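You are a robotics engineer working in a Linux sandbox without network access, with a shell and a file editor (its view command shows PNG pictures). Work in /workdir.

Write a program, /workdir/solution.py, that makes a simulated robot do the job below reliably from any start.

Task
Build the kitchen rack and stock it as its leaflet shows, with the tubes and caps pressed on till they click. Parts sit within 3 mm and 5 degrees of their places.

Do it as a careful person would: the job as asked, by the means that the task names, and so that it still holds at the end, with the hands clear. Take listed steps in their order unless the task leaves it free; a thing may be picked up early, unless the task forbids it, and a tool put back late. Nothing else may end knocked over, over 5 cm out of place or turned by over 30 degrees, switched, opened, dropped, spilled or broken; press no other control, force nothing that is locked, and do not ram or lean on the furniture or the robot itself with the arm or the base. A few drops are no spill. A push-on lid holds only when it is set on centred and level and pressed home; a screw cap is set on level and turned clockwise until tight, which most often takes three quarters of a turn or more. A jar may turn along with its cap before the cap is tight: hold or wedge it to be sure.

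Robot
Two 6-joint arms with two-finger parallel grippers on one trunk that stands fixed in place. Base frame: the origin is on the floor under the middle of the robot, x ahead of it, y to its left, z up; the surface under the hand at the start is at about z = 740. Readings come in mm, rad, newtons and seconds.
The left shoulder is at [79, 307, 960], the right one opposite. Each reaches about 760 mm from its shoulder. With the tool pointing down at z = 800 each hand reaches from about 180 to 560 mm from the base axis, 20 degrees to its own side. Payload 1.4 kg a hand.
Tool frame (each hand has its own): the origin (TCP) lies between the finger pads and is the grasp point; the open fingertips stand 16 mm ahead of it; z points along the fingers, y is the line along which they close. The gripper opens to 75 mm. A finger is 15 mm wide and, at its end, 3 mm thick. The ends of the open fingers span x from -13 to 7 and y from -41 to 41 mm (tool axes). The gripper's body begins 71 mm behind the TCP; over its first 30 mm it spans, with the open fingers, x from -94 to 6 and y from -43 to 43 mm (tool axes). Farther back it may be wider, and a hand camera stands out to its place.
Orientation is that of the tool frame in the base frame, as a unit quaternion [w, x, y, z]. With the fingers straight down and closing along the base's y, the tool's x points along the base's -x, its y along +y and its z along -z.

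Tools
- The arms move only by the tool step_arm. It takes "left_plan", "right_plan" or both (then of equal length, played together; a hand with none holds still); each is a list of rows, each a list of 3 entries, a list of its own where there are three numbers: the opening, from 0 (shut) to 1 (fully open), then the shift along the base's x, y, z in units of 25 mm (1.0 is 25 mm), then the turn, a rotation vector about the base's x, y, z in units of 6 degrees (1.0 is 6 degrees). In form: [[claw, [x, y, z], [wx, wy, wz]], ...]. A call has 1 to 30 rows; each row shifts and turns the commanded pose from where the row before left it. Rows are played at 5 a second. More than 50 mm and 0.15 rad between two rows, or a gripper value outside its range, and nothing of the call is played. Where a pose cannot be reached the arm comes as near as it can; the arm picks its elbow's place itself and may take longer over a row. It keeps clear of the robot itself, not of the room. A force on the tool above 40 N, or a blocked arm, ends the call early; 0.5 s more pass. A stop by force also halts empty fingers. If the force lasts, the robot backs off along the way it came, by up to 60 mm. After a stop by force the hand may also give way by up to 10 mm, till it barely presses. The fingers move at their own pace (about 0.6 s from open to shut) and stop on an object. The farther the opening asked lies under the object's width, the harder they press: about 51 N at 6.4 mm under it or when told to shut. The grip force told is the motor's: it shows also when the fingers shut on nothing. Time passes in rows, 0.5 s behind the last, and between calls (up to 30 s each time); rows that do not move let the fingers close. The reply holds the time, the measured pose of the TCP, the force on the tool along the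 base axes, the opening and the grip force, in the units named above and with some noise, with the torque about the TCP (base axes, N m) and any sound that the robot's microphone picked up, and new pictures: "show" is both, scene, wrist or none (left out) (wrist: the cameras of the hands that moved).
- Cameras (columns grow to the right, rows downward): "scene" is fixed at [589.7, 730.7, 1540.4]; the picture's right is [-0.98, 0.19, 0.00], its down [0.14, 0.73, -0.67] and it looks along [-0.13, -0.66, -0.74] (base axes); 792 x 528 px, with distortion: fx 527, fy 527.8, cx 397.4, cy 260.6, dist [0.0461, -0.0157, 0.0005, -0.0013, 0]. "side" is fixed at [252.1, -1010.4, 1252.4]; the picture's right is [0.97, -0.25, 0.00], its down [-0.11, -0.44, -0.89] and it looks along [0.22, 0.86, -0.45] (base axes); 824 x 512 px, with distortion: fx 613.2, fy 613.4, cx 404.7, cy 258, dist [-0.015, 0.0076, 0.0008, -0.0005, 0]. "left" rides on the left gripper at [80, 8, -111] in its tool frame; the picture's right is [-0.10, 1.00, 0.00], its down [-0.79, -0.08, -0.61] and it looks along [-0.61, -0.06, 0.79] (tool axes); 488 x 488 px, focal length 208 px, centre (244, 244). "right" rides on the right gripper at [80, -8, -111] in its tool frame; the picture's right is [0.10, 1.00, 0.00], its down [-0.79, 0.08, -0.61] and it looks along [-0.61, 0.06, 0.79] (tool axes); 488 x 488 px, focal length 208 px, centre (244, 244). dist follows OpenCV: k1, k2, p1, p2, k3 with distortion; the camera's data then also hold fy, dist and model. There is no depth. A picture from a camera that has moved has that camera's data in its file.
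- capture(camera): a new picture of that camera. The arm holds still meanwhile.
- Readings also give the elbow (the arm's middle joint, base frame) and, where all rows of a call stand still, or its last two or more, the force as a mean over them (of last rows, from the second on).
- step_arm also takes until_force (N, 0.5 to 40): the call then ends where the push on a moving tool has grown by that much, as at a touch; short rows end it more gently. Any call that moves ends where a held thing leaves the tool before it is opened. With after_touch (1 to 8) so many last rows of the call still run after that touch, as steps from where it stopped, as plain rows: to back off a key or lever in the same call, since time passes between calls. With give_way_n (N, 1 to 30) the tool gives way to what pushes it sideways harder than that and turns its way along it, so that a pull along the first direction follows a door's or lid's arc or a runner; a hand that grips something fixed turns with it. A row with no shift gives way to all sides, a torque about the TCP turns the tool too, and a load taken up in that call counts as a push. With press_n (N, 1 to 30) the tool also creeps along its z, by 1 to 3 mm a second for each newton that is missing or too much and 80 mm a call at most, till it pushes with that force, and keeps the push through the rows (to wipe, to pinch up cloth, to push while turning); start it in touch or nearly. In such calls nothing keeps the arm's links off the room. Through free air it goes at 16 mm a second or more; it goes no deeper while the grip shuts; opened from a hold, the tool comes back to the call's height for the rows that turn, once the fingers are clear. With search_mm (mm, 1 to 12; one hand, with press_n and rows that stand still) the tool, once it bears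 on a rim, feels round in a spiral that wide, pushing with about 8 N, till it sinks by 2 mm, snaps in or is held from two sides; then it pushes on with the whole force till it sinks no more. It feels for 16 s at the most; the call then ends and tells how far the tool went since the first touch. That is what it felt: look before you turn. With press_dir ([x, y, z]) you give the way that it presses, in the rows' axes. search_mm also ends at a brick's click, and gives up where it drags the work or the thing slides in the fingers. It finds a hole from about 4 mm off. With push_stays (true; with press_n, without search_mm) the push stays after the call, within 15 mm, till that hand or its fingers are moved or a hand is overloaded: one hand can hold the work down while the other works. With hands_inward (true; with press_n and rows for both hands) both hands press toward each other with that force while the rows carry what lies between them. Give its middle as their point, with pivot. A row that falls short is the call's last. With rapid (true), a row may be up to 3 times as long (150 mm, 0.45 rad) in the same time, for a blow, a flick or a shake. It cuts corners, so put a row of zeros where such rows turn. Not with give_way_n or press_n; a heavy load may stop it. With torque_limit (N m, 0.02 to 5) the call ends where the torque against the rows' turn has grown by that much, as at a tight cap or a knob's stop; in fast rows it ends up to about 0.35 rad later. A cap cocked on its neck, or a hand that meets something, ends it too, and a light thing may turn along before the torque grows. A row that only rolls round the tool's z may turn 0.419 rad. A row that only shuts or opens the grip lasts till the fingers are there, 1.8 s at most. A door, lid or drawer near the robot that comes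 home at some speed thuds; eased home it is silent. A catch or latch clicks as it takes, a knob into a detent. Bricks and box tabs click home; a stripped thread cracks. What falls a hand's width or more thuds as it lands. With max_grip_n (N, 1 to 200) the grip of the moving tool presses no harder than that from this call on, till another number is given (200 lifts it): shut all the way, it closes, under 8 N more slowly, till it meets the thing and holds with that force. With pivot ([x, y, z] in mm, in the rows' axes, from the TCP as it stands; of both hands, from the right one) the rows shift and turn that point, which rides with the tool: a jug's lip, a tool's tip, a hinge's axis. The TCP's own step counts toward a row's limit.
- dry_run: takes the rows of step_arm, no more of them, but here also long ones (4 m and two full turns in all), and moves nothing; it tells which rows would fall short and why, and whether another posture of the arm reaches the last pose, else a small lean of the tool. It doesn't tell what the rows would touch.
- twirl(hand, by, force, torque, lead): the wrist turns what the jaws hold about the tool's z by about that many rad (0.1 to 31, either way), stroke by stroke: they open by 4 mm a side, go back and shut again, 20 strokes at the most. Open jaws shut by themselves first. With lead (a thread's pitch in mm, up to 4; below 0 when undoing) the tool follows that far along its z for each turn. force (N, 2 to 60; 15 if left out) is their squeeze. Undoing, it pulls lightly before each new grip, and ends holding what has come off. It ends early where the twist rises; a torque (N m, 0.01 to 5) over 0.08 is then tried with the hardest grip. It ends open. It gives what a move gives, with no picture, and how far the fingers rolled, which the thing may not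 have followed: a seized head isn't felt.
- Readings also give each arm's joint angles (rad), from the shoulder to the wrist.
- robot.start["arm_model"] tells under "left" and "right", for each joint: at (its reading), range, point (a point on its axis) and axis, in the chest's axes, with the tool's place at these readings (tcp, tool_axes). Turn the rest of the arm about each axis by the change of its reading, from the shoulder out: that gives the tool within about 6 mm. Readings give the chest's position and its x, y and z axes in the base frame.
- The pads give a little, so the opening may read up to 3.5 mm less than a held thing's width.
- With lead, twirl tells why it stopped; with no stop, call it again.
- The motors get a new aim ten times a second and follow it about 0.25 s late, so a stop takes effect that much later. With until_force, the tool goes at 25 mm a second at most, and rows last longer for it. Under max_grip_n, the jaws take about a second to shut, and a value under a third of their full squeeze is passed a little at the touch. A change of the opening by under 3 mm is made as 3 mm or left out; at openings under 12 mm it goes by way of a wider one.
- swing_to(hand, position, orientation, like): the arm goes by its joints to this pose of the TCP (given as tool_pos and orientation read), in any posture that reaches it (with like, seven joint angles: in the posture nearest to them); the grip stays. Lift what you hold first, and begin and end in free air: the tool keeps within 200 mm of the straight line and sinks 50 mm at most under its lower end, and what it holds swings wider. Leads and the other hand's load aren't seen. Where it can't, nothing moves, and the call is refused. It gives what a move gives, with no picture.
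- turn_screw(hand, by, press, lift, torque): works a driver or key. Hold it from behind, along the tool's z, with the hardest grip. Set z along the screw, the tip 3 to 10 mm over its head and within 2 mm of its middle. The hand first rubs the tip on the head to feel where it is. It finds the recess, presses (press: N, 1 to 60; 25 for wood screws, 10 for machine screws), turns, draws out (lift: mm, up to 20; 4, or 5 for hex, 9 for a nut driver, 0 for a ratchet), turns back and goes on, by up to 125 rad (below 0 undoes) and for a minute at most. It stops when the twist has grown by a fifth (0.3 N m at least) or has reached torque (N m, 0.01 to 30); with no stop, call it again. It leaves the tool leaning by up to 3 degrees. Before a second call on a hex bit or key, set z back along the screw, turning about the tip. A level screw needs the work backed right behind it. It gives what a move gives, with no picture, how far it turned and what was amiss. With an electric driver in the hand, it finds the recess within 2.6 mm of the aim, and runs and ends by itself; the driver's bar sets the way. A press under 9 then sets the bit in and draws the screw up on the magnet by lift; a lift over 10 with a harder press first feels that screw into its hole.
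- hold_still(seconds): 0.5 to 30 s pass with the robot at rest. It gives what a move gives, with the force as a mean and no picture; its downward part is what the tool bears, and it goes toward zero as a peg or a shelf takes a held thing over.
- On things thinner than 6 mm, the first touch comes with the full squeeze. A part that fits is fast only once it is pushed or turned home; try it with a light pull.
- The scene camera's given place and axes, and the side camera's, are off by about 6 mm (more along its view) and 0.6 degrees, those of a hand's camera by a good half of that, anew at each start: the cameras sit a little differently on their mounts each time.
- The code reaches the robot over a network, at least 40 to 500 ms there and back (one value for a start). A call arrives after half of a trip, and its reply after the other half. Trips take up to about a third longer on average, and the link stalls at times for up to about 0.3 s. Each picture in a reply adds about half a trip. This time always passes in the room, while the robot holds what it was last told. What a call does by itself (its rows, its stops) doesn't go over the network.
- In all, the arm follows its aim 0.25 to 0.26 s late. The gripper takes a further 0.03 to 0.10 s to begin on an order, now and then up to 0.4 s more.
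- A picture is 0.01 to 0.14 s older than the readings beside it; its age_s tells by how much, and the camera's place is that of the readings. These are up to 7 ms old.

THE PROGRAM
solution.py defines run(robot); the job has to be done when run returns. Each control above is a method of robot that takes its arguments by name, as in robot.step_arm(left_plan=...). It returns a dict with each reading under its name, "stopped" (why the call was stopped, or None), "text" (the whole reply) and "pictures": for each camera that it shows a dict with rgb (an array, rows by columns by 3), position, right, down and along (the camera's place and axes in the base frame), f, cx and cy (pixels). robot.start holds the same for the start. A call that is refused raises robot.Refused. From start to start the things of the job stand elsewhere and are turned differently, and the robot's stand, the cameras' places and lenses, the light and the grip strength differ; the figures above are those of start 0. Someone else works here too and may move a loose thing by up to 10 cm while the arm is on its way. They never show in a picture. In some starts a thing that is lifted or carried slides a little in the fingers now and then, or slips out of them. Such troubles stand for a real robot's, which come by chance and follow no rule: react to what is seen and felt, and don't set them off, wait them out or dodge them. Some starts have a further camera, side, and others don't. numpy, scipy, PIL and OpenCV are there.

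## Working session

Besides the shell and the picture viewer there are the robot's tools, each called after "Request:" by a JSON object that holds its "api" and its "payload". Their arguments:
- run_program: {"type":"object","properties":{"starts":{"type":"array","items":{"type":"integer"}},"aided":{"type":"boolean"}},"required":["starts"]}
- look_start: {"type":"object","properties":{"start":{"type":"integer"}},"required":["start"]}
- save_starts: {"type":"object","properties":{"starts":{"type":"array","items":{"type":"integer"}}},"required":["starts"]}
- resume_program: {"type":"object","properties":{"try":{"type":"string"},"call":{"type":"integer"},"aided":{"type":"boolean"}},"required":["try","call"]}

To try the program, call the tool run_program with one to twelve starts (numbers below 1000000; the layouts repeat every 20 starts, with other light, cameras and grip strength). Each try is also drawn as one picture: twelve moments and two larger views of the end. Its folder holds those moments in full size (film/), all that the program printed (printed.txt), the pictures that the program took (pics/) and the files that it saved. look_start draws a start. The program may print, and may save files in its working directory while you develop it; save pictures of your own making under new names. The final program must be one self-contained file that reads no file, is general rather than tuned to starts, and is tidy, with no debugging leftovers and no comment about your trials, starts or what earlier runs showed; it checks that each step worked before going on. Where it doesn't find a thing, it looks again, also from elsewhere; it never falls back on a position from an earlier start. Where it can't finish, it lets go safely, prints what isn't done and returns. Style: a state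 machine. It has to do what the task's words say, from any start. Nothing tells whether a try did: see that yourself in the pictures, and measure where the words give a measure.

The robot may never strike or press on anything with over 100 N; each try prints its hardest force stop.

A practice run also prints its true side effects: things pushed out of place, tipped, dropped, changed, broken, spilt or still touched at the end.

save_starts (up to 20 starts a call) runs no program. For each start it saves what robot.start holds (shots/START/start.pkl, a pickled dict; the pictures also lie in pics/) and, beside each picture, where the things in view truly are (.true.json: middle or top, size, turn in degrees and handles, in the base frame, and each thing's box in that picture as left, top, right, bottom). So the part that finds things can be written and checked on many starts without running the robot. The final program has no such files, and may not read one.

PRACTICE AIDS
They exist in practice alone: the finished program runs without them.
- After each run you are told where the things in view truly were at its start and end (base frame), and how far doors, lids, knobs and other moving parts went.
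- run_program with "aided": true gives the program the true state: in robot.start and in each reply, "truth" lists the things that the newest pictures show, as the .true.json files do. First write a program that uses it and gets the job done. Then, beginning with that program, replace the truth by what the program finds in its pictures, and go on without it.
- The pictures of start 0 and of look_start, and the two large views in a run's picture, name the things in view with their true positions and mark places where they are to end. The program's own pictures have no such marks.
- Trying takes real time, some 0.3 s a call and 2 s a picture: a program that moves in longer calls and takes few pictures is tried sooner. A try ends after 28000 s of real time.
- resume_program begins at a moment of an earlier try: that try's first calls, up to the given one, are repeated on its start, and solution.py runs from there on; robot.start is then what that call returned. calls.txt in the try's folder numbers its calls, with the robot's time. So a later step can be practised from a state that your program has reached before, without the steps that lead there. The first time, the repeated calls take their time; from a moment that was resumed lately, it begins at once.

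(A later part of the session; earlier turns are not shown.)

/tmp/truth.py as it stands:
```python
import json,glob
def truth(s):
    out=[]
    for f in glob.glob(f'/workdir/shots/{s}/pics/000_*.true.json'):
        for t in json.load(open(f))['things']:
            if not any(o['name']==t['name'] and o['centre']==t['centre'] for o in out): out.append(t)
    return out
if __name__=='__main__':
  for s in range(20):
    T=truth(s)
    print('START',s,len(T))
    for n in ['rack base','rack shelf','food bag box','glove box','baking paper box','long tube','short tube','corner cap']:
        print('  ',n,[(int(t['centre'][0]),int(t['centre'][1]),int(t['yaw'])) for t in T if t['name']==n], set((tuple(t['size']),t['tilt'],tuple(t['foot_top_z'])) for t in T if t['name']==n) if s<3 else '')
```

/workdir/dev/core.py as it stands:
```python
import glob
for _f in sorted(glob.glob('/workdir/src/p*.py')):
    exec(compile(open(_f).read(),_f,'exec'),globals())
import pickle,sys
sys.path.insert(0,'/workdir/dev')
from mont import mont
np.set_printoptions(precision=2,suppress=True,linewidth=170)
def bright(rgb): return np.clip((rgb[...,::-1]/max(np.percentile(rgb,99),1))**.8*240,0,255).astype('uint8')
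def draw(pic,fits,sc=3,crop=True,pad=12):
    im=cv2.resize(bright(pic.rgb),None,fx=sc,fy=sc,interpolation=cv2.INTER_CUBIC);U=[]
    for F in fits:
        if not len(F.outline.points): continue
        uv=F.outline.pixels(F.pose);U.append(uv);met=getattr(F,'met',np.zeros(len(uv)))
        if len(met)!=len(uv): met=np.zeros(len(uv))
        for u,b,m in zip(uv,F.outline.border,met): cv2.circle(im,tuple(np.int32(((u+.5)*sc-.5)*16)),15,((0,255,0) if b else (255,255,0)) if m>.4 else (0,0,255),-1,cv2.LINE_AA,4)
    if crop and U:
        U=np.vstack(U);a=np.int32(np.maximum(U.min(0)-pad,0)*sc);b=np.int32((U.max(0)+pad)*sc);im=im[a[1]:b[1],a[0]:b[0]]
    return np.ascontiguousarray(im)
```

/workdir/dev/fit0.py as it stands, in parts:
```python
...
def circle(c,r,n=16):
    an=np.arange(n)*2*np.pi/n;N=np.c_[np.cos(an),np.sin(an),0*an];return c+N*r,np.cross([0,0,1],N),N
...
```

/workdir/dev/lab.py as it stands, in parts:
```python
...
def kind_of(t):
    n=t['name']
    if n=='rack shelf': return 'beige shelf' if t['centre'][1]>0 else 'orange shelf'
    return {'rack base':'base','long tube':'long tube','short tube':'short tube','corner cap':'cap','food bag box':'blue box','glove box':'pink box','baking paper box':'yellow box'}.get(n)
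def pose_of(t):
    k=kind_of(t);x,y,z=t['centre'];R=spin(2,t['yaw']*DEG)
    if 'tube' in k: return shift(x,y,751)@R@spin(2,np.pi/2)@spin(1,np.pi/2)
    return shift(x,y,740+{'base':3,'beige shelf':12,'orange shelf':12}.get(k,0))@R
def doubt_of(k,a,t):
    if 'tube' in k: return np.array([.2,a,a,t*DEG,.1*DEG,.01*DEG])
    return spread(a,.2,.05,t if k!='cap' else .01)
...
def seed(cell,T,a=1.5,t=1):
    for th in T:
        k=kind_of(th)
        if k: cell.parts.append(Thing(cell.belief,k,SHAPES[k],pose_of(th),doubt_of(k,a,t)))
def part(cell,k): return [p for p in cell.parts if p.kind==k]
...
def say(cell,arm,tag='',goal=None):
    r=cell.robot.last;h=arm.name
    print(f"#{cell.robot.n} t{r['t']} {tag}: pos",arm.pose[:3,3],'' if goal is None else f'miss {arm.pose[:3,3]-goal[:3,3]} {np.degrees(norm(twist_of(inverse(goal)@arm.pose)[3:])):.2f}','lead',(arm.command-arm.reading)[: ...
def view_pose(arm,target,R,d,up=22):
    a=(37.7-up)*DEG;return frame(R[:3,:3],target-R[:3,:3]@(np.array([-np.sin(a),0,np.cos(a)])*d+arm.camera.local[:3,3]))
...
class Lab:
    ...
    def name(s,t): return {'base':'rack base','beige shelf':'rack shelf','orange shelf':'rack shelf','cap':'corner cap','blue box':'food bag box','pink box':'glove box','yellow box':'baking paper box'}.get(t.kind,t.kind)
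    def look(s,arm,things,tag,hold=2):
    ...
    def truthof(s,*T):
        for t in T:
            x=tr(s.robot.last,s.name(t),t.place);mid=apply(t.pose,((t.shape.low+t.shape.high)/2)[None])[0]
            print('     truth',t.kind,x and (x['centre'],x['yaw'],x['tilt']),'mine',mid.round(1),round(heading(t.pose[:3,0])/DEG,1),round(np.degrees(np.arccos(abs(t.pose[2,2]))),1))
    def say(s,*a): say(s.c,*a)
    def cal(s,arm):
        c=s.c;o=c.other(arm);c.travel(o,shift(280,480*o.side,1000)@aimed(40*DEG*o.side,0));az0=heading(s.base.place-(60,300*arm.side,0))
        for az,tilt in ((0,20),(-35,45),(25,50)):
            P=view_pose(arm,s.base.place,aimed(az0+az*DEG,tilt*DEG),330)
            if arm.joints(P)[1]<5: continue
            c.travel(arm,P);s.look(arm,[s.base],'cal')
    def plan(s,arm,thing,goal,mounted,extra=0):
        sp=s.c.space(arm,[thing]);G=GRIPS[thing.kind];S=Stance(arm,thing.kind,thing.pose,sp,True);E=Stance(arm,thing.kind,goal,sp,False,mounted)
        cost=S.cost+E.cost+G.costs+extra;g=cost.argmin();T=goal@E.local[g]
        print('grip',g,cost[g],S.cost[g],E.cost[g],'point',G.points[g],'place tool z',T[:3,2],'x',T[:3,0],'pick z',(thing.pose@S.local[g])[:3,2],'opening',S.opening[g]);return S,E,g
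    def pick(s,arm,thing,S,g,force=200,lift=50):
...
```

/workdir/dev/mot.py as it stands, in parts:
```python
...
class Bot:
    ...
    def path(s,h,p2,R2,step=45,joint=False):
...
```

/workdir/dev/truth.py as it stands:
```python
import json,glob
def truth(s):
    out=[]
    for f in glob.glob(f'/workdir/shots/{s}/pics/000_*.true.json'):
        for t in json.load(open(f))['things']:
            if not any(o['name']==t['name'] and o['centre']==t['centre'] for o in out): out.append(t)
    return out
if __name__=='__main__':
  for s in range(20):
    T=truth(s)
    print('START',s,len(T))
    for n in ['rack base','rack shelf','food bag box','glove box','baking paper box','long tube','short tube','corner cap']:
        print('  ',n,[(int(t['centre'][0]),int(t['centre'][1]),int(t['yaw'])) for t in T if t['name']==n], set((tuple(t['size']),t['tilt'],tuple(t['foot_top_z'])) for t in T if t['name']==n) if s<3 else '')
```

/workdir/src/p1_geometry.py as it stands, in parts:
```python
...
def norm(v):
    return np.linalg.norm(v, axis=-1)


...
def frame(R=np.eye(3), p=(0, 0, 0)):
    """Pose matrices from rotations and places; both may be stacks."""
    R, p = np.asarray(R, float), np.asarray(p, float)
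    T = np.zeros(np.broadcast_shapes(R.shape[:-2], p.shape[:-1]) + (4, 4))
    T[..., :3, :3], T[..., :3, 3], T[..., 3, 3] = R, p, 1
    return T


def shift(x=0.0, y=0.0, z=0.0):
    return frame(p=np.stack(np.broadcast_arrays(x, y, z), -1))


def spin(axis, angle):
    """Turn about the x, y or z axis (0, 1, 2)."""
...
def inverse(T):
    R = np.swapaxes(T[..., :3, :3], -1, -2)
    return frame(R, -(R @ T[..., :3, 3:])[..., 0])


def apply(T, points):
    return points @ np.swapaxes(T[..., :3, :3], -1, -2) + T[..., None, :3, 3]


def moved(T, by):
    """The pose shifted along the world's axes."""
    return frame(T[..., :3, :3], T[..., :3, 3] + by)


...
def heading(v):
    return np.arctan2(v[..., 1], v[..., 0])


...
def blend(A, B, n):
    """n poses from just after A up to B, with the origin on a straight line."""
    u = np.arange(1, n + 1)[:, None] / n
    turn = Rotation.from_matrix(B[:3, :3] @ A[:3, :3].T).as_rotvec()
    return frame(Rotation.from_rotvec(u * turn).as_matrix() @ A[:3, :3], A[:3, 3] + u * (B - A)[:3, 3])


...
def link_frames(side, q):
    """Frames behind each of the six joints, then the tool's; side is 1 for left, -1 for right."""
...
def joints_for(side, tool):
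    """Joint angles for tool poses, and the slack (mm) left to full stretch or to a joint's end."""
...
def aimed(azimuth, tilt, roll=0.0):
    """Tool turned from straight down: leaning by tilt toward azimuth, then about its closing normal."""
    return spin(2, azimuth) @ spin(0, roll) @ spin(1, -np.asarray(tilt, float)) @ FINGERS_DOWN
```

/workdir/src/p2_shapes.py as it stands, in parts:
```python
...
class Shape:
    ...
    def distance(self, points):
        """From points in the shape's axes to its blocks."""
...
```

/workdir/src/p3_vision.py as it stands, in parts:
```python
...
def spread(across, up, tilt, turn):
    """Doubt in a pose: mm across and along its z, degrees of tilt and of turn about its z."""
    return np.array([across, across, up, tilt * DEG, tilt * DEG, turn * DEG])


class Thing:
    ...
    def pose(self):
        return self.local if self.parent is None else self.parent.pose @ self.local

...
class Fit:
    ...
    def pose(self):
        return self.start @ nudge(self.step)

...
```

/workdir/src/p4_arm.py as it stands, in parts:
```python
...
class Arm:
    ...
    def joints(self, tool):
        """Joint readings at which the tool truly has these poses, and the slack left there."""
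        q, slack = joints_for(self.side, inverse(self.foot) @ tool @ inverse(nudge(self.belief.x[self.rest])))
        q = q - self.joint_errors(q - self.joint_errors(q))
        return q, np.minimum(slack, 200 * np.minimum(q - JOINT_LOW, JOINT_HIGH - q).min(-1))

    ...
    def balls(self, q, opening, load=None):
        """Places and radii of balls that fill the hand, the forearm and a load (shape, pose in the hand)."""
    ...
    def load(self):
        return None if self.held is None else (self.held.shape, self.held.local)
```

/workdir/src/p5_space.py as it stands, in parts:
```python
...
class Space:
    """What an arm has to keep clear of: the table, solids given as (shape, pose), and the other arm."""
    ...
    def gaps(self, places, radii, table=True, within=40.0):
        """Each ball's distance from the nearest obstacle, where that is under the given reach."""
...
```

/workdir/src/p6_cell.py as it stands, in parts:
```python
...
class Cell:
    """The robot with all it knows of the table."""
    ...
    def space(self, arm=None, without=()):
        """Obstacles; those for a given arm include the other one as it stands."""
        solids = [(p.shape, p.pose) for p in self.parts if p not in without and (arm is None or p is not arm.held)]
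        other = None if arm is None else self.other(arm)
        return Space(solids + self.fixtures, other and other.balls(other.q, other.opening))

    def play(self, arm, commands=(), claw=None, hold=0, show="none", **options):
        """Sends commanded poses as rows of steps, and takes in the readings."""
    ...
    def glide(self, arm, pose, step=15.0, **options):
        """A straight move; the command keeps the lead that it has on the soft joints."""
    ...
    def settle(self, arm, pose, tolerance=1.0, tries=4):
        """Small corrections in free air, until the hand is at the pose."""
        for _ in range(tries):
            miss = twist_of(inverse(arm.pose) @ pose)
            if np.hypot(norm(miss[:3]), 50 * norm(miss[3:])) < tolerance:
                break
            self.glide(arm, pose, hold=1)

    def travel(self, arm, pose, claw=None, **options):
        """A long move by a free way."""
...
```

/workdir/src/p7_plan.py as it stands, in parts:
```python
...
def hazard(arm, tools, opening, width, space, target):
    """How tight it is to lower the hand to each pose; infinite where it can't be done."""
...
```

```bash
cd /workdir; cat >> dev/lab.py <<'E'

def jac(side,q,point):
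    """columns: twist (velocity of point, angular) per joint"""
    Ls=link_frames(side,q);cols=[]
    for T,k,s in zip(Ls,(2,1,1,1,0,2),(-side,1,1,1,side,side)):
        a=s*T[:3,k];cols.append(np.r_[np.cross(a,point-T[:3,3]),a])
    return np.array(cols).T
def rec(b,arm):
    r=b.robot.last;q=joints_for(arm.side,arm.reading)[0];qc=joints_for(arm.side,arm.command)[0]
    tau=jac(arm.side,q,arm.reading[:3,3]).T@np.r_[arm.force,1000*np.array(r[arm.name+'_torque'])]/1000
    print('   REC',*np.round(qc-q,5),*np.round(tau,4))
E
cat > solution.py <<'E'
import sys
sys.path.insert(0,'/workdir/dev')
from lab import *
K=np.array([80,80,80,40,15,15.])
def run(robot):
    b=Lab(robot);c=b.c;L,R=c.arms;base=b.base;robot=b.robot;b.cal(L)
    left=part(c,'long tube')
    for n,peg in enumerate((1,2)):
        goal=lambda:base.pose@shift(*PEGS[peg]+Z*60.5);print('goal',goal()[:3,3])
        plans=[(t,*b.plan(L,t,goal(),True)) for t in left]
        tube,S,E,g=min(plans,key=lambda p:p[1].cost[p[3]]+p[2].cost[p[3]]);left.remove(tube)
        b.pick(L,tube,S,g)
        T=lambda h:moved(goal()@E.turn[g]@inverse(tube.local),Z*h)
        c.travel(L,T(45));b.look(L,[base,tube],'above')
        c.glide(L,T(24));b.look(L,[base,tube],'above2')
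        c.glide(L,T(18));c.settle(L,T(18));b.look(L,[base,tube],'ready')
        c.glide(L,T(8),hold=1);c.glide(L,T(1.5),hold=2);b.say(L,'on',T(0));rec(b,L)
        q0=joints_for(1,L.command)[0];J=jac(1,L.q,(L.reading@tube.local)[:3,3])
        for F in (5,10,14,18,22,26,30,34):
            c.play(L,[link_frames(1,q0+J[:3].T@(-Z*F)/1000/K)[-1]],hold=3,show='wrist' if F in(14,26) else 'none');b.say(L,f'F{F}',T(0));rec(b,L)
            if F in(14,26): b.truthof(tube,base)
            if robot.last['stopped'] or 'snap' in robot.last['text']: print(robot.last.keys());break
        c.play(L,blend(L.command,link_frames(1,q0)[-1],3),hold=1);b.say(L,'eased',T(0));rec(b,L)
        b.look(L,[base,tube],'pressed');b.truthof(tube,base)
        c.play(L,claw=40,hold=2);L.held=None;tube.put(inverse(base.pose)@goal()@E.turn[g],spread(.3,3,.5,.01),base)
        c.glide(L,moved(L.pose,Z*45));b.look(L,[base,tube],'released');b.truthof(tube,base)
E
```

```text
(no output)
```

Request:
{"api": "run_program", "payload": {"starts": [9,29], "aided": true}}

```text
start 9: the program ran to its end; ended at 95 s after 57 calls; force stops 0; side effects: none; picture: runs/013_start9/film.png
truly, at the start (base frame, mm): rack base middle [551.0, 110.0, 757.0], turned -90.0 degrees; rack shelf middle [688.0, 509.0, 762.0], turned -10.0 degrees; rack shelf middle [662.0, -160.0, 762.0], turned -87.0 degrees; food bag box middle [487.0, 489.0, 765.0], turned -85.0 degrees; glove box middle [333.0, 38.0, 758.0], turned -2.0 degrees; baking paper box middle [689.0, 132.0, 760.0], turned 100.0 degrees; long tube middle [244.0, 342.0, 751.0], turned -140.0 degrees; short tube middle [446.0, -218.0, 751.0], turned -107.0 degrees; corner cap middle [620.0, 373.0, 750.0], turned -171.0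 degrees; long tube middle [379.0, 355.0, 751.0], turned 177.0 degrees; short tube middle [344.0, 190.0, 751.0], turned 92.0 degrees; corner cap middle [523.0, -81.0, 750.0], turned -121.0 degrees; long tube middle [226.0, 402.0, 751.0], turned 57.0 degrees; short tube middle [422.0, -298.0, 751.0], turned 43.0 degrees; corner cap middle [303.0, -40.0, 750.0], turned -55.0 degrees; long tube middle [259.0, 140.0, 751.0], turned -141.0 degrees
truly, at the end (base frame, mm): 
    truth long tube ([383.0, 355.0, 797.0], -6.0, 90) mine [381.8 356.3 795.6] -106.0 89.2
#42 t72.1 lifted: pos [381.48 353.15 805.94]  lead [0.18 0.7  1.71] F [ 0.13 -0.29 -2.95] w 20.5 g 53.9  
  look above base q0.78 s1.4 [ 0.3 -2.4 -1. ] [-0.3 -0.1 -0.3] | long tube q0.63 s0.4 [-0.   0.  -0.1] [ 0.  -0.1 -0. ] |
  look above2 base q0.76 s1.0 [-0.2  0.1 -0.1] [ 0.  -0.2 -0. ] | long tube q0.61 s0.5 [-0.1  0.  -0. ] [-0.   0.3  0. ] |
  look ready base q0.78 s0.7 [-0.2 -0.2 -0.1] [-0.1 -0.   0. ] | long tube q0.60 s0.5 [-0.1 -0.  -0. ] [ 0.  0. -0.] |
#50 t86.3 on: pos [495.42 215.76 808.43] miss [-0.16 -0.2   1.66] 0.43 lead [ 0.31 -0.15 -2.7 ] F [1.4 1.1 1.7] w 20.5 g 53.6  
   REC 0.00024 0.00293 0.00608 -0.01567 -0.00089 0.00731 -0.549 -0.8711 -0.7429 -0.1861 -0.0744 -0.0379
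#51 t87.2 F5: pos [493.6  214.79 805.57] miss [-1.99 -1.17 -1.2 ] 1.62 lead [ -6.99   3.54 -17.83] F [ 0.2  4.  13.1] w 20.5 g 53.7  
   REC 0.00745 0.01957 0.01028 -0.01569 0.06213 0.01107 -1.713 -5.419 -2.7058 0.2516 -0.9674 -0.0269
#52 t88.2 F10: pos [491.2  213.48 800.89] miss [-4.39 -2.48 -5.88] 3.35 lead [-14.11   9.51 -30.64] F [ 0.9  8.  23. ] w 20.5 g 54.0  heard: snap
   REC 0.01133 0.03287 0.00962 -0.00653 0.13101 0.00355 -3.3104 -9.5909 -4.8849 0.3288 -1.8692 -0.173
dict_keys(['stopped', 'text', 't', 'left_tool_pos', 'left_orientation', 'left_ft_force', 'left_torque', 'left_gripper_width', 'left_grasp_force', 'left_joint angles', 'left_elbow', 'right_tool_pos', 'right_orientation', 'right_ft_force', 'right_torque', 'right_gripper_width', 'right_grasp_force', 'right_joint angles', 'right_elbow', "left joints allow a turn about the tool's z of", 'chest position', 'chest axes', 'heard', 'truth', 'pictures'])
#53 t89.6 eased: pos [494.68 213.06 807.22] miss [-0.9  -2.9   0.45] 2.43 lead [ 0.41  2.25 -2.7 ] F [ 1.6  3.1 -1.6] w 20.5 g 53.9  
   REC 0.00254 0.00357 -0.01131 0.00914 0.02911 -0.00979 -1.5607 0.4204 -0.2161 -0.3341 0.0734 -0.0253
  look pressed base q0.73 s3.3 [ 2.5 -1.6  0.4] [ 0.1  0.2 -0.3] | long tube q0.58 s0.8 [-0.1  0.  -0. ] [0.  0.3 0. ] |
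     truth long tube ([495.0, 203.0, 805.0], 75.0, 180) mine [496.  204.6 803.9] -88.8 2.0
     truth base ([551.0, 107.0, 758.0], -91.0, 0) mine [552.7 108.6 758.9] -89.8 0.0
  look released base q0.78 s1.9 [ 1.2 -0.8 -0.4] [-0.1 -0.3 -0.2] | long tube q0.60 s2.1 [-0.8  0.7  0.7] [-0.1  0.3 -0.1] |
     truth long tube None mine [495.7 205.7 804.1] -89.9 0.3
     truth base None mine [552.7 108.6 758.9] -89.9 0.0

start 29: the program ran to its end; ended at 123 s after 64 calls; force stops 0; side effects: none; picture: runs/013_start29/film.png
truly, at the start (base frame, mm): rack base middle [551.0, 110.0, 757.0], turned -90.0 degrees; rack shelf middle [688.0, 509.0, 762.0], turned -10.0 degrees; rack shelf middle [662.0, -160.0, 762.0], turned -87.0 degrees; food bag box middle [487.0, 489.0, 765.0], turned -85.0 degrees; glove box middle [333.0, 38.0, 758.0], turned -2.0 degrees; baking paper box middle [689.0, 132.0, 760.0], turned 100.0 degrees; long tube middle [244.0, 342.0, 751.0], turned -140.0 degrees; short tube middle [446.0, -218.0, 751.0], turned -107.0 degrees; corner cap middle [620.0, 373.0, 750.0], turned -171.0 degrees; long tube middle [379.0, 355.0, 751.0], turned 177.0 degrees; short tube middle [344.0, 190.0, 751.0], turned 92.0 degrees; corner cap middle [523.0, -81.0, 750.0], turned -121.0 degrees; long tube middle [226.0, 402.0, 751.0], turned 57.0 degrees; short tube middle [422.0, -298.0, 751.0], turned 43.0 degrees; corner cap middle [303.0, -40.0, 750.0], turned -55.0 degrees; long tube middle [259.0, 140.0, 751.0], turned -141.0 degrees
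truly, at the end (base frame, mm): 
truth long tube ([383.0, 354.0, 798.0], -3.0, 90) mine [382.1 356.3 796. ] -89.5 87.4
#48 t93.7 lifted: pos [381.91 352.41 807.46]  lead [-0.07  0.07  2.17] F [ 0.53  0.2  -3.39] w 20.9 g 54.0  
  look above base q0.73 s1.1 [-0.5 -1.5 -1.4] [-0.4  0.2  0.1] | long tube q0.68 s1.6 [-0.3  0.  -0.2] [-0.2 -0.   0. ] |
  look above2 base q0.74 s1.6 [-0.7  0.3 -0.6] [ 0.1 -0.  -0.1] | long tube q0.62 s0.6 [-0.1  0.  -0.1] [-0. -0.  0.] |
  look ready base q0.66 s1.1 [-0.3  0.3  0.4] [ 0.2 -0.1  0. ] | long tube q0.58 s0.4 [-0. -0. -0.] [ 0.  -0.2 -0. ] |
#57 t111.8 on: pos [496.38 214.96 809.9 ] miss [ 0.73 -0.73  1.83] 0.87 lead [-0.01  1.55 -2.36] F [-5.9 -1.5  2. ] w 20.9 g 53.9  
   REC 0.00071 -0.00034 0.00248 -0.00714 0.01518 0.00317 1.1282 0.123 1.5042 1.2472 -0.3146 0.3028
#58 t113.1 F5: pos [494.54 213.45 805.9 ] miss [-1.11 -2.24 -2.18] 2.11 lead [ -7.29   5.91 -16.02] F [ 3.8  6.  14.7] w 20.9 g 53.6  
   REC 0.00761 0.01483 0.00388 0.00129 0.0794 0.00246 -2.9298 -6.6432 -4.2179 -0.4423 -1.1688 -0.162
#59 t114.4 F10: pos [492.1  213.27 800.91] miss [-3.55 -2.41 -7.16] 3.08 lead [-14.19  11.03 -28.37] F [-0.1  9.  25.7] w 20.9 g 54.4  heard: snap
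   REC 0.01103 0.02625 0.01262 -0.00371 0.13512 0.00993 -3.7486 -10.6919 -5.3166 0.4006 -1.9736 -0.2061
dict_keys(['stopped', 'text', 't', 'left_tool_pos', 'left_orientation', 'left_ft_force', 'left_torque', 'left_gripper_width', 'left_grasp_force', 'left_joint angles', 'left_elbow', 'right_tool_pos', 'right_orientation', 'right_ft_force', 'right_torque', 'right_gripper_width', 'right_grasp_force', 'right_joint angles', 'right_elbow', "left joints allow a turn about the tool's z of", 'chest position', 'chest axes', 'heard', 'truth', 'pictures'])
#60 t116.1 eased: pos [495.83 213.56 807.62] miss [ 0.19 -2.12 -0.45] 1.79 lead [ 0.19  2.85 -1.36] F [ 0.8  2.9 -0.9] w 20.9 g 54.0  
   REC 0.00228 -0.00687 0.00115 -0.00514 0.03141 0.00668 -1.3727 0.1795 -0.1772 -0.2524 -0.0631 -0.0845
  look pressed base q0.62 s2.6 [ 0.9 -1.4 -0.7] [ 0.2  0.3 -0.5] | long tube q0.59 s1.1 [-0.  -0.   0.1] [-0.  -0.1  0. ] |
     truth long tube ([495.0, 204.0, 804.0], 66.0, 179) mine [496.5 203.1 803.9] -89.3 1.9
     truth base ([551.0, 108.0, 758.0], -90.0, 0) mine [553.  107.9 758.9] -89.8 0.0
  look released base q0.68 s1.7 [ 0.5 -0.7 -0.4] [-0.1 -0.3 -0.1] | long tube q0.59 s1.5 [0.2 0.6 0.6] [-0.3  0.3 -0. ] |
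     truth long tube None mine [495.9 204.7 803.9] -89.8 0.4
     truth base None mine [553.  107.9 758.9] -89.8 0.0
```

```bash
cd /workdir; for s in 9 29; do grep -v -E "look (cal|hover|near|above|lifted)|^grip|settled|shut|lifted|REC" runs/013_start$s/printed.txt | cut -c1-200; done; cat runs/013_start*/printed.txt | grep REC | cut -c7- > /tmp/rec.txt; python3 -c "
import numpy as np
D=np.loadtxt('/tmp/rec.txt')
for j in range(6):
    p=np.polyfit(D[:,j],-D[:,6+j],1);print(j,p,np.std(np.polyval(p,D[:,j])+D[:,6+j]),np.ptp(D[:,j]))"
```

```text
goal [609.74 206.53 803.49]
     truth long tube ([244.0, 342.0, 751.0], -140.0, 90) mine [242.3 343.7 751. ] 130.2 90.0
     truth long tube ([246.0, 340.0, 798.0], -142.0, 90) mine [244.6 342.6 797.6] -32.6 89.1
  look ready base q0.81 s1.3 [ 0.6 -0.7  0.2] [ 0.  -0.  -0.1] | long tube q0.62 s1.0 [-0.1 -0.1  0. ] [ 0.   0.3 -0. ] |
#26 t47.4 on: pos [607.61 213.08 826.99] miss [-0.21 -0.05  1.85] 0.41 lead [ 0.6   0.09 -3.71] F [-7.8 -1.3  3. ] w 20.5 g 54.0  
#27 t48.4 F5: pos [607.02 211.66 821.6 ] miss [-0.81 -1.47 -3.54] 2.23 lead [ -9.73   4.06 -25.87] F [-6.6  5.5 17. ] w 20.5 g 54.0  
#28 t49.4 F10: pos [603.68 210.3  814.42] miss [ -4.15  -2.84 -10.71] 3.97 lead [-17.58   9.62 -44.56] F [-3.7  9.8 28. ] w 20.5 g 53.9  heard: snap
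dict_keys(['stopped', 'text', 't', 'left_tool_pos', 'left_orientation', 'left_ft_force', 'left_torque', 'left_gripper_width', 'left_grasp_force', 'left_joint angles', 'left_elbow', 'right_tool_pos', '
#29 t50.8 eased: pos [609.2  212.22 827.93] miss [ 1.37 -0.91  2.79] 2.04 lead [-1.2   1.29 -4.81] F [-3.2  0.1  0.7] w 20.5 g 54.0  
  look pressed base q0.78 s3.6 [-0.5 -0.3  1.9] [-0.7  0.5  0. ] | long tube q0.59 s2.6 [-0.3 -0.2  0.1] [-0.   0.2 -0. ] |
     truth long tube ([609.0, 204.0, 806.0], 124.0, 179) mine [612.  203.7 805. ] -70.7 2.1
     truth base ([552.0, 109.0, 760.0], -90.0, 1) mine [553.6 108.5 759. ] -90.2 0.0
  look released base q0.77 s4.1 [ 1.7  2.  -0.2] [ 0.9 -0.3 -0.4] | long tube q0.56 s2.8 [-1.5 -0.   1.5] [ 0.3 -0.1  0.1] |
     truth long tube ([608.0, 205.0, 804.0], 124.0, 180) mine [610.6 205.8 804.8] -70.1 0.3
     truth base ([551.0, 109.0, 757.0], -90.0, 0) mine [553.6 108.5 759. ] -90.1 0.0
goal [496.76 205.55 803.41]
     truth long tube ([379.0, 355.0, 751.0], 177.0, 90) mine [381.2 356.1 751. ] 84.9 90.0
     truth long tube ([383.0, 355.0, 797.0], -6.0, 90) mine [381.8 356.3 795.6] -106.0 89.2
  look ready base q0.78 s0.7 [-0.2 -0.2 -0.1] [-0.1 -0.   0. ] | long tube q0.60 s0.5 [-0.1 -0.  -0. ] [ 0.  0. -0.] |
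#50 t86.3 on: pos [495.42 215.76 808.43] miss [-0.16 -0.2   1.66] 0.43 lead [ 0.31 -0.15 -2.7 ] F [1.4 1.1 1.7] w 20.5 g 53.6  
#51 t87.2 F5: pos [493.6  214.79 805.57] miss [-1.99 -1.17 -1.2 ] 1.62 lead [ -6.99   3.54 -17.83] F [ 0.2  4.  13.1] w 20.5 g 53.7  
#52 t88.2 F10: pos [491.2  213.48 800.89] miss [-4.39 -2.48 -5.88] 3.35 lead [-14.11   9.51 -30.64] F [ 0.9  8.  23. ] w 20.5 g 54.0  heard: snap
dict_keys(['stopped', 'text', 't', 'left_tool_pos', 'left_orientation', 'left_ft_force', 'left_torque', 'left_gripper_width', 'left_grasp_force', 'left_joint angles', 'left_elbow', 'right_tool_pos', '
#53 t89.6 eased: pos [494.68 213.06 807.22] miss [-0.9  -2.9   0.45] 2.43 lead [ 0.41  2.25 -2.7 ] F [ 1.6  3.1 -1.6] w 20.5 g 53.9  
  look pressed base q0.73 s3.3 [ 2.5 -1.6  0.4] [ 0.1  0.2 -0.3] | long tube q0.58 s0.8 [-0.1  0.  -0. ] [0.  0.3 0. ] |
     truth long tube ([495.0, 203.0, 805.0], 75.0, 180) mine [496.  204.6 803.9] -88.8 2.0
     truth base ([551.0, 107.0, 758.0], -91.0, 0) mine [552.7 108.6 758.9] -89.8 0.0
  look released base q0.78 s1.9 [ 1.2 -0.8 -0.4] [-0.1 -0.3 -0.2] | long tube q0.60 s2.1 [-0.8  0.7  0.7] [-0.1  0.3 -0.1] |
     truth long tube None mine [495.7 205.7 804.1] -89.9 0.3
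     truth base None mine [552.7 108.6 758.9] -89.9 0.0
goal [609.88 206.54 803.49]
     truth long tube ([244.0, 342.0, 751.0], -140.0, 90) mine [242.1 344.1 751. ] -50.3 90.0
     truth long tube ([243.0, 342.0, 799.0], -140.0, 90) mine [241.5 344.7 798.3] -16.1 89.4
  look ready base q0.72 s0.6 [-0.  -0.1  0.2] [-0.   0.1  0. ] | long tube q0.57 s1.1 [-0.  -0.1 -0. ] [ 0.1 -0.3 -0. ] |
#28 t58.3 on: pos [607.23 212.75 829.61] miss [-0.39 -0.58  2.87] 0.30 lead [ 1.1  0.3 -2.4] F [-3.1  0.   1.2] w 20.5 g 54.3  
#29 t59.5 F5: pos [606.23 212.68 824.06] miss [-1.39 -0.65 -2.68] 1.55 lead [ -8.04   3.88 -24.16] F [-3.6  3.8 15.3] w 20.5 g 54.0  
#30 t60.8 F10: pos [604.28 210.88 817.31] miss [-3.34 -2.45 -9.43] 4.58 lead [-18.01   9.74 -44.05] F [-5.   6.2 25.8] w 20.5 g 53.8  heard: snap
dict_keys(['stopped', 'text', 't', 'left_tool_pos', 'left_orientation', 'left_ft_force', 'left_torque', 'left_gripper_width', 'left_grasp_force', 'left_joint angles', 'left_elbow', 'right_tool_pos', '
#31 t62.4 eased: pos [608.05 211.76 828.29] miss [ 0.43 -1.57  1.55] 2.25 lead [-0.2  1.5 -2. ] F [-0.6  2.1 -0.5] w 20.5 g 53.9  
  look pressed base q0.70 s3.1 [ 1.5 -0.2  2.1] [-0.2  0.5 -0. ] | long tube q0.56 s2.8 [-0.3 -0.2  0.2] [ 0.  0. -0.] |
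     truth long tube ([608.0, 205.0, 805.0], 124.0, 179) mine [611.  204.8 803.8] -70.4 2.4
     truth base ([551.0, 109.0, 759.0], -90.0, 1) mine [553.9 108.2 759. ] -89.9 0.0
  look released base q0.69 s3.1 [ 0.3  0.5 -1.6] [ 0.7 -0.  -0.2] | long tube q0.52 s0.7 [-0.3  0.   1.1] [-0.  -0.1  0. ] |
     truth long tube ([607.0, 206.0, 804.0], 124.0, 180) mine [610.6 205.5 804.6] -69.8 0.1
     truth base ([551.0, 110.0, 757.0], -90.0, 0) mine [554.  108.2 759. ] -89.8 0.0
goal [496.59 204.95 803.42]
     truth long tube ([379.0, 355.0, 751.0], 177.0, 90) mine [380.6 356.8 751. ] 87.2 90.0
     truth long tube ([383.0, 354.0, 798.0], -3.0, 90) mine [382.1 356.3 796. ] -89.5 87.4
  look ready base q0.66 s1.1 [-0.3  0.3  0.4] [ 0.2 -0.1  0. ] | long tube q0.58 s0.4 [-0. -0. -0.] [ 0.  -0.2 -0. ] |
#57 t111.8 on: pos [496.38 214.96 809.9 ] miss [ 0.73 -0.73  1.83] 0.87 lead [-0.01  1.55 -2.36] F [-5.9 -1.5  2. ] w 20.9 g 53.9  
#58 t113.1 F5: pos [494.54 213.45 805.9 ] miss [-1.11 -2.24 -2.18] 2.11 lead [ -7.29   5.91 -16.02] F [ 3.8  6.  14.7] w 20.9 g 53.6  
#59 t114.4 F10: pos [492.1  213.27 800.91] miss [-3.55 -2.41 -7.16] 3.08 lead [-14.19  11.03 -28.37] F [-0.1  9.  25.7] w 20.9 g 54.4  heard: snap
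dict_keys(['stopped', 'text', 't', 'left_tool_pos', 'left_orientation', 'left_ft_force', 'left_torque', 'left_gripper_width', 'left_grasp_force', 'left_joint angles', 'left_elbow', 'right_tool_pos', '
#60 t116.1 eased: pos [495.83 213.56 807.62] miss [ 0.19 -2.12 -0.45] 1.79 lead [ 0.19  2.85 -1.36] F [ 0.8  2.9 -0.9] w 20.9 g 54.0  
  look pressed base q0.62 s2.6 [ 0.9 -1.4 -0.7] [ 0.2  0.3 -0.5] | long tube q0.59 s1.1 [-0.  -0.   0.1] [-0.  -0.1  0. ] |
     truth long tube ([495.0, 204.0, 804.0], 66.0, 179) mine [496.5 203.1 803.9] -89.3 1.9
     truth base ([551.0, 108.0, 758.0], -90.0, 0) mine [553.  107.9 758.9] -89.8 0.0
  look released base q0.68 s1.7 [ 0.5 -0.7 -0.4] [-0.1 -0.3 -0.1] | long tube q0.59 s1.5 [0.2 0.6 0.6] [-0.3  0.3 -0. ] |
     truth long tube None mine [495.9 204.7 803.9] -89.8 0.4
     truth base None mine [553.  107.9 758.9] -89.8 0.0
0 [315.62944196  -0.39073526] 0.9006721658148257 0.01533
1 [300.88229454   1.04520512] 2.003033149351994 0.06001
2 [104.11333729   1.1719859 ] 2.4679950011107006 0.05092
3 [16.57046654 -0.1546254 ] 0.4905994064057892 0.10074999999999999
4 [13.78125635  0.07274733] 0.2949983927075928 0.16432
5 [ 8.94253355 -0.05599469] 0.15625188854990082 0.02875
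```

```bash
cd /workdir/dev; cat > y0.py <<'E'
from lab import *
import matplotlib
E
cat > y0.py <<'E'
from lab import *
ims=[]
for s in range(20):
    T=truth(s);P={kind_of(t):t for t in T};b,y=P['base'],P['yellow box'];c=np.array(y['centre'][:2]);o=[]
    for side in (1,-1):
        d=c-(60,300*side);a=(y['yaw']-heading(d)/DEG+90)%180-90;o+=[round(norm(d)),round(a)]
    print(s,b['centre'][:2],b['yaw'],y['centre'][:2],y['yaw'],o)
    im=np.full((250,350,3),255,'uint8');px=lambda p:np.int32(np.c_[175-p[:,1]/4,(920-p[:,0])/3.2*.8])
    for t in T:
        k=kind_of(t)
        if k:
            H=cv2.convexHull(px(apply(pose_of(t),SHAPES[k].corners)));cv2.fillConvexPoly(im,H,{'base':(60,160,60),'beige shelf':(170,200,210),'orange shelf':(40,130,240),'cap':(0,120,0),'blue box':(220,120,40),'pink box':(200,120,240),'yellow box':(0,210,230)}.get(k,(90,90,90)))
    for side in (1,-1):
        for r in (490,690): cv2.circle(im,tuple(px(np.array([[60,300*side]]))[0].tolist()),r//4,(200,200,200),1)
    cv2.putText(im,str(s),(5,20),0,.6,(0,0,0));cv2.rectangle(im,(0,0),(349,249),(0,0,0));ims.append(im[:215])
cv2.imwrite('/tmp/lay.png',np.vstack([np.hstack(ims[i:i+4]) for i in range(0,20,4)]))
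E
python3 y0.py
```

```text
0 [535.0, -65.0] -98.0 [689.0, -55.0] -92.0 [722, -63, 675, 67]
1 [551.0, 110.0] -90.0 [696.0, 157.0] -88.0 [652, -75, 783, 56]
2 [558.0, 62.0] -89.0 [693.0, 71.0] -93.0 [673, -73, 734, 57]
3 [614.0, 82.0] 87.0 [760.0, -30.0] -89.0 [774, -64, 750, 70]
4 [551.0, -40.0] -90.0 [686.0, -150.0] -92.0 [771, -56, 644, 75]
5 [542.0, 154.0] -84.0 [701.0, 143.0] -89.0 [660, -75, 779, 56]
6 [551.0, 110.0] -90.0 [693.0, 70.0] -92.0 [673, -72, 733, 58]
7 [569.0, 89.0] -90.0 [707.0, 175.0] -92.0 [659, -81, 803, 52]
8 [522.0, 2.0] -88.0 [668.0, 132.0] 75.0 [631, -90, 746, 40]
9 [551.0, 110.0] -90.0 [689.0, 132.0] 100.0 [651, -65, 763, 66]
10 [534.0, 130.0] -89.0 [691.0, 110.0] -77.0 [659, -60, 753, 70]
11 [551.0, 110.0] -90.0 [684.0, 74.0] -89.0 [664, -69, 727, 60]
12 [557.0, 42.0] -93.0 [696.0, 16.0] -87.0 [697, -63, 710, 67]
13 [560.0, 78.0] -93.0 [699.0, 141.0] -94.0 [658, -80, 776, 51]
14 [551.0, -40.0] -90.0 [712.0, -98.0] -87.0 [764, -56, 683, 76]
15 [551.0, -40.0] -90.0 [691.0, -95.0] -92.0 [744, -60, 663, 70]
16 [546.0, 22.0] -87.0 [684.0, -7.0] -85.0 [695, -59, 689, 70]
17 [571.0, 113.0] -89.0 [700.0, 109.0] -88.0 [668, -71, 760, 59]
18 [561.0, -42.0] -90.0 [693.0, -25.0] -89.0 [712, -62, 690, 68]
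19 [550.0, 193.0] -85.0 [709.0, 182.0] -87.0 [660, -77, 808, 56]
```

View /tmp/lay.png

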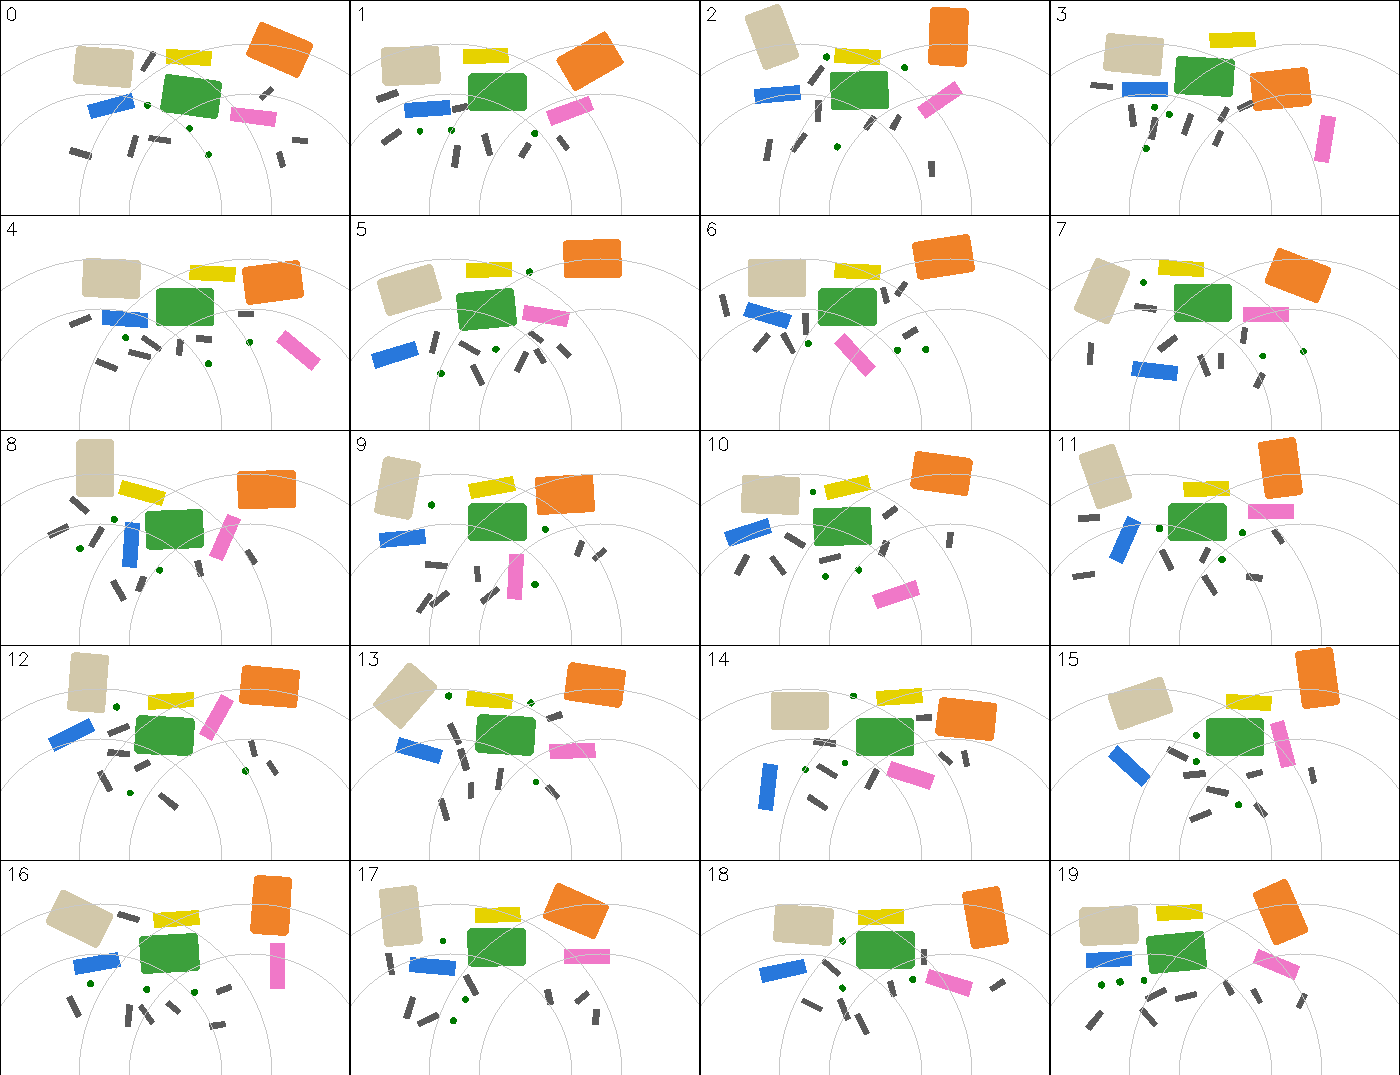

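```bash
cd /workdir/dev; cat > y1.py <<'E'
from lab import *
st=pickle.load(open('/workdir/shots/0/start.pkl','rb'))
class Rb: start=st
c=Cell(Rb)
for a in c.arms: c.belief.x[a.backlash]=0
rho,psi,lam,flip=[g.ravel() for g in np.meshgrid(np.arange(-40,41,4)*DEG,np.arange(-40,41,4)*DEG,np.arange(-85,86,5)*DEG,[0,np.pi])]
R=spin(2,psi)@spin(0,rho)@spin(1,-lam)@FINGERS_DOWN@spin(2,flip)
sig=np.degrees(np.arccos(np.abs(R[:,1,1])))
for s in range(20):
    T=truth(s);P={kind_of(t):pose_of(t) for t in T};B=P['yellow box'];out=[]
    sp=Space([(SHAPES[kind_of(t)],pose_of(t)) for t in T if kind_of(t) and kind_of(t)!='yellow box'])
    gap=SHAPES['base'].distance(apply(inverse(P['base'])@B,SHAPES['yellow box'].balls[:,:3])).min()-3
    for pull in (0,gap-5):
      for at in (0,40,70):
        best=(99,)
        for arm in c.arms:
            for sg in (1,-1):
                tools=moved(B,-X*pull)@shift(at*sg,0,24)@R
                q,sl=joints_for(arm.side,tools);ok=np.flatnonzero(sl>6)
                if not len(ok): continue
                ok=ok[np.argsort(sig[ok])][:600]
                pl,rad=arm.balls(q[ok],75);g=sp.gaps(pl,rad,table=False).min(1);tb=(pl[...,2]-rad).min(1)-740
                good=ok[(g>6)&(tb>3)]
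                if len(good): i=good[0];best=min(best,(round(sig[i]),arm.name[0],round(rho[i]/DEG),round(psi[i]/DEG),round(lam[i]/DEG),int(flip[i]>0)))
        out.append(' '.join(map(str,best)).ljust(20))
    print(s,round(gap),'|'.join(out))
E
python3 y1.py
```

```text
0 40 29 r 8 -28 -55 1    |21 r 8 -20 -55 1    |21 r 8 -20 -55 1    |99                  |99                  |20 r -4 -20 -55 1   
1 40 25 l 8 24 55 0      |25 l 8 24 55 0      |99                  |99                  |99                  |99                  
2 26 99                  |99                  |29 l 8 28 55 0      |99                  |99                  |99                  
3 43 99                  |99                  |99                  |99                  |99                  |99                  
4 32 99                  |21 r 8 -20 -55 1    |25 r 8 -24 -55 1    |99                  |20 r 4 -20 -45 1    |20 r 4 -20 -45 1    
5 47 29 l 8 28 55 0      |29 l 8 28 55 0      |99                  |99                  |99                  |99                  
6 37 99                  |29 l 8 28 55 0      |99                  |99                  |99                  |99                  
7 32 37 l 8 36 50 0      |33 l 8 32 55 0      |33 l 8 32 55 0      |99                  |99                  |29 l 8 28 50 0      
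8 23 99                  |29 l -8 -28 50 0    |28 l -4 28 -55 1    |28 l -4 28 -55 1    |25 l -8 -24 50 0    |99                  
9 20 14 l -8 12 -55 1    |14 l -8 12 -50 1    |20 l 0 20 -50 1     |20 l 0 20 -50 1     |99                  |32 l 0 32 -50 1     
10 36 14 l 8 12 55 0      |18 l 8 16 50 0      |24 l 4 24 40 0      |20 l 4 20 40 0      |9 l 8 4 55 0        |28 l 0 28 50 0      
11 28 99                  |21 l 8 20 55 0      |24 l 4 24 55 0      |99                  |99                  |99                  
12 28 99                  |99                  |25 l 8 24 55 0      |99                  |99                  |99                  
13 31 33 l 8 32 55 0      |33 l 8 32 55 0      |33 l 8 32 55 0      |99                  |99                  |99                  
14 53 99                  |99                  |99                  |99                  |99                  |99                  
15 35 99                  |21 r 8 -20 -55 1    |21 r 8 -20 -55 1    |99                  |99                  |99                  
16 30 41 r 8 -40 -55 1    |21 l 8 20 55 0      |18 l 8 16 55 0      |99                  |99                  |99                  
17 24 99                  |28 l 4 28 55 0      |28 l 4 28 55 0      |99                  |99                  |99                  
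18 27 99                  |33 r 8 -32 -55 1    |29 r 8 -28 -55 1    |99                  |99                  |99                  
19 51 29 l 8 28 55 0      |99                  |99                  |99                  |99                  |99                  
```

```bash
cd /workdir; cat >> dev/lab.py <<'E'
def quiet(): sys.stdout=open('log.txt','w',buffering=1)
def diagonal(c,box,space,depth=33,rhos=(14,18,22,26,30)):
    """least rolled reachable grip"""
    best=None
    for rho in rhos:
        rows=[]
        for sr,lam,flip,at in itertools.product((1,-1),np.arange(-45,46,5),(0,np.pi),(0,15,-15,30,-30)):
            R=spin(0,sr*rho*DEG)@spin(1,-lam*DEG)@FINGERS_DOWN@spin(2,flip)
            low=min((R[:3,:3]@np.array([x,y,16]))[2] for x in (-4.7,7) for y in (28,-28));low2=min((R[:3,:3]@np.array([x,y,16]))[2] for x in (-4.7,7) for y in (40,-40))
            tipmid=R[:3,:3]@np.array([1,0,16.])
            p=np.array([at-tipmid[0],-tipmid[1],2.5-low2]);rows.append((frame(R[:3,:3],p),abs(lam)/30+abs(at)/20,(sr*rho,lam,flip,at)))
        L=np.array([r[0] for r in rows])
        for arm in c.arms:
            h=hazard(arm,box.pose@L,75,56,space,Space([(box.shape,box.pose)]))+[r[1] for r in rows]
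            i=h.argmin()
            if np.isfinite(h[i]): print('diag',arm.name,h[i],rows[i][2]);best=min(best or (1e9,),(h[i]+rho/6,arm,L[i]),key=lambda t:t[0])
    return best
E
cat > dev/y2.py <<'E'
from lab import *
st=pickle.load(open('/workdir/shots/0/start.pkl','rb'))
class Rb: start=st
for s in range(20):
    c=Cell(Rb);seed(c,truth(s));box=part(c,'yellow box')[0];print('--',s)
    diagonal(c,box,c.space(None,[box]),rhos=(20,25,30,34))
E
cd dev; python3 y2.py 2>&1 | tr '\n' ' ' | sed 's/--/\n/g; s/np.int64//g' | cut -c1-220
```

```text
 0 diag right 5.69614148912687 (25, (-45), 3.141592653589793, 15) diag right 3.229889491980663 (30, (-45), 3.141592653589793, 0) diag right 2.3471850596516464 (34, (-10), 0, 0) 
 1 diag left 5.049128690634382 (25, (35), 0, 0) diag left 2.7151391727189544 (30, (25), 0, 0) diag left 2.241616705082943 (34, (20), 0, 0) 
 2 diag left 6.891732387661198 (30, (30), 0, -15) 
 3 
 4 diag right 3.3258960686710566 (25, (-35), 3.141592653589793, 15) diag right 1.6071348879351701 (30, (0), 0, 30) diag right 1.5 (34, (0), 0, 30) 
 5 diag left 2.4136654442368 (30, (5), 3.141592653589793, 0) diag left 0.9225669249724835 (34, (5), 3.141592653589793, 0) 
 6 diag left 5.429056918504789 (30, (35), 0, 0) diag left 3.949794587158139 (34, (30), 0, 0) 
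 7 diag left 5.206895626295336 (30, (5), 3.141592653589793, -30) diag left 3.3646403267678124 (34, (5), 3.141592653589793, -30) 
 8 diag left 2.369327687827758 (-25, (5), 0, 0) diag left 0.2288497292315869 (-30, (0), 0, 0) diag left 0.0 (-34, (0), 0, 0) 
 9 diag left 6.263103119429573 (-20, (-40), 3.141592653589793, 0) diag left 4.378025329407062 (-25, (-35), 3.141592653589793, 0) diag left 3.645870611498611 (-30, (-25), 3.141592653589793, 0) diag left 4.465586560117233 
 10 diag left 3.584266841006222 (20, (45), 0, 0) diag left 2.236656415759531 (25, (40), 0, 0) diag left 1.7458593653075403 (30, (30), 0, 0) diag left 1.6041190560449552 (34, (25), 0, 0) 
 11 
 12 
 13 diag left 6.8576325026639955 (30, (30), 0, -30) diag left 6.744904959815902 (34, (45), 0, -30) 
 14 diag right 4.621381589726262 (34, (-35), 3.141592653589793, 15) 
 15 diag right 6.683690530785182 (25, (-35), 3.141592653589793, 0) diag right 4.410148158406764 (30, (-30), 3.141592653589793, 0) diag right 3.998373797625097 (34, (-20), 3.141592653589793, 0) 
 16 
 17 
 18 
 19 diag left 2.6036467745477103 (30, (5), 3.141592653589793, 0) diag left 0.9627370273188024 (34, (0), 3.141592653589793, 0) 
```

```bash
cd /workdir; cat > solution.py <<'E'
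import sys
sys.path.insert(0,'/workdir/dev')
from lab import *
K=np.array([300,320,300,15,15,15.])
def run(robot):
    quiet();b=Lab(robot);c=b.c;L,R=c.arms;base=b.base;robot=b.robot;b.cal(R)
    goal=shift(275,-250,743)@spin(2,-np.pi/2)
    S,E,g=b.plan(R,base,goal,False);b.pick(R,base,S,g,lift=70)
    r=robot.hold_still(seconds=2);print('force',r['right_ft_force'])
    T=lambda h:moved(goal@E.turn[g]@inverse(base.local),Z*h)
    c.travel(R,T(45));b.look(R,[base],'above');b.truthof(base)
    c.glide(R,T(10));b.look(R,[base],'low');c.glide(R,T(-1),hold=1);b.say(R,'down',T(0))
    P=base.pose;c.play(R,claw=20,hold=2);R.held=None;base.put(goal@E.turn[g],doubt_of('base',3,2))
    c.glide(R,moved(R.pose,Z*60));b.look(R,[base],'released');b.truthof(base)
    c.travel(R,shift(280,-480,1000)@aimed(-40*DEG,0))
    box=part(c,'yellow box')[0];az=heading(box.place-(60,300,0))
    c.travel(L,view_pose(L,box.place,aimed(az,20*DEG),330),claw=0);b.look(L,[box],'far')
    c.travel(L,view_pose(L,box.place,aimed(az,45*DEG),260));b.look(L,[box],'far');b.truthof(box)
    at=apply(box.pose,np.array([[30,0,40.],[-30,0,40]]));at=at[norm(at-(60,300,0)).argmin()]
    Rr=aimed(az,48*DEG);P=frame(Rr[:3,:3],at-Rr[:3,:3]@(7,0,16));print('slack',L.joints(P)[1])
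    c.travel(L,moved(P,Z*25));b.look(L,[box],'hover');c.glide(L,moved(P,Z*8));c.glide(L,P,hold=1);b.say(L,'touch',P)
    def lead(cmd,F):
        q=joints_for(1,cmd)[0];return link_frames(1,q+jac(1,q,apply(cmd,np.array([[7,0,16.]]))[0])[:3].T@F/1000/K)[-1]
    cmd=L.command;d=-np.array([np.cos(az),np.sin(az),0])
    for i in range(6):
        F=-Z*(4 if i<3 else 7)
        if i in(0,3): c.play(L,[lead(cmd,F)],hold=1);b.say(L,'pressed',P)
        rows=[lead(moved(cmd,d*6*k),F) for k in range(1,5)];cmd=moved(cmd,d*24)
        c.play(L,rows,hold=1,show='wrist');b.say(L,'dragged',P);b.truthof(box)
    c.play(L,[cmd,moved(cmd,Z*20),moved(cmd,Z*50)],hold=1,show='wrist');b.look(L,[box],'after');b.truthof(box)
    goal=shift(500,110,740)@spin(2,-np.pi/4)
    S,E,g=b.plan(L,box,goal,False);b.pick(L,box,S,g,force=8)
    c.play(L,hold=10,show='wrist');b.look(L,[box],'held');b.truthof(box)
    for f in (15,25):
        c.play(L,claw=0,hold=7,max_grip_n=f);b.say(L,f'grip {f}')
    T=lambda h:moved(goal@E.turn[g]@inverse(box.local),Z*h)
    c.glide(L,T(10));b.look(L,[box],'low');c.glide(L,T(-1),hold=1);b.say(L,'down',T(0));c.play(L,claw=75,hold=2);L.held=None;box.put(goal@E.turn[g],doubt_of('box',3,2))
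    c.glide(L,moved(L.pose,Z*60));b.look(L,[box],'released');b.truthof(box)
E
```

```text
(no output)
```

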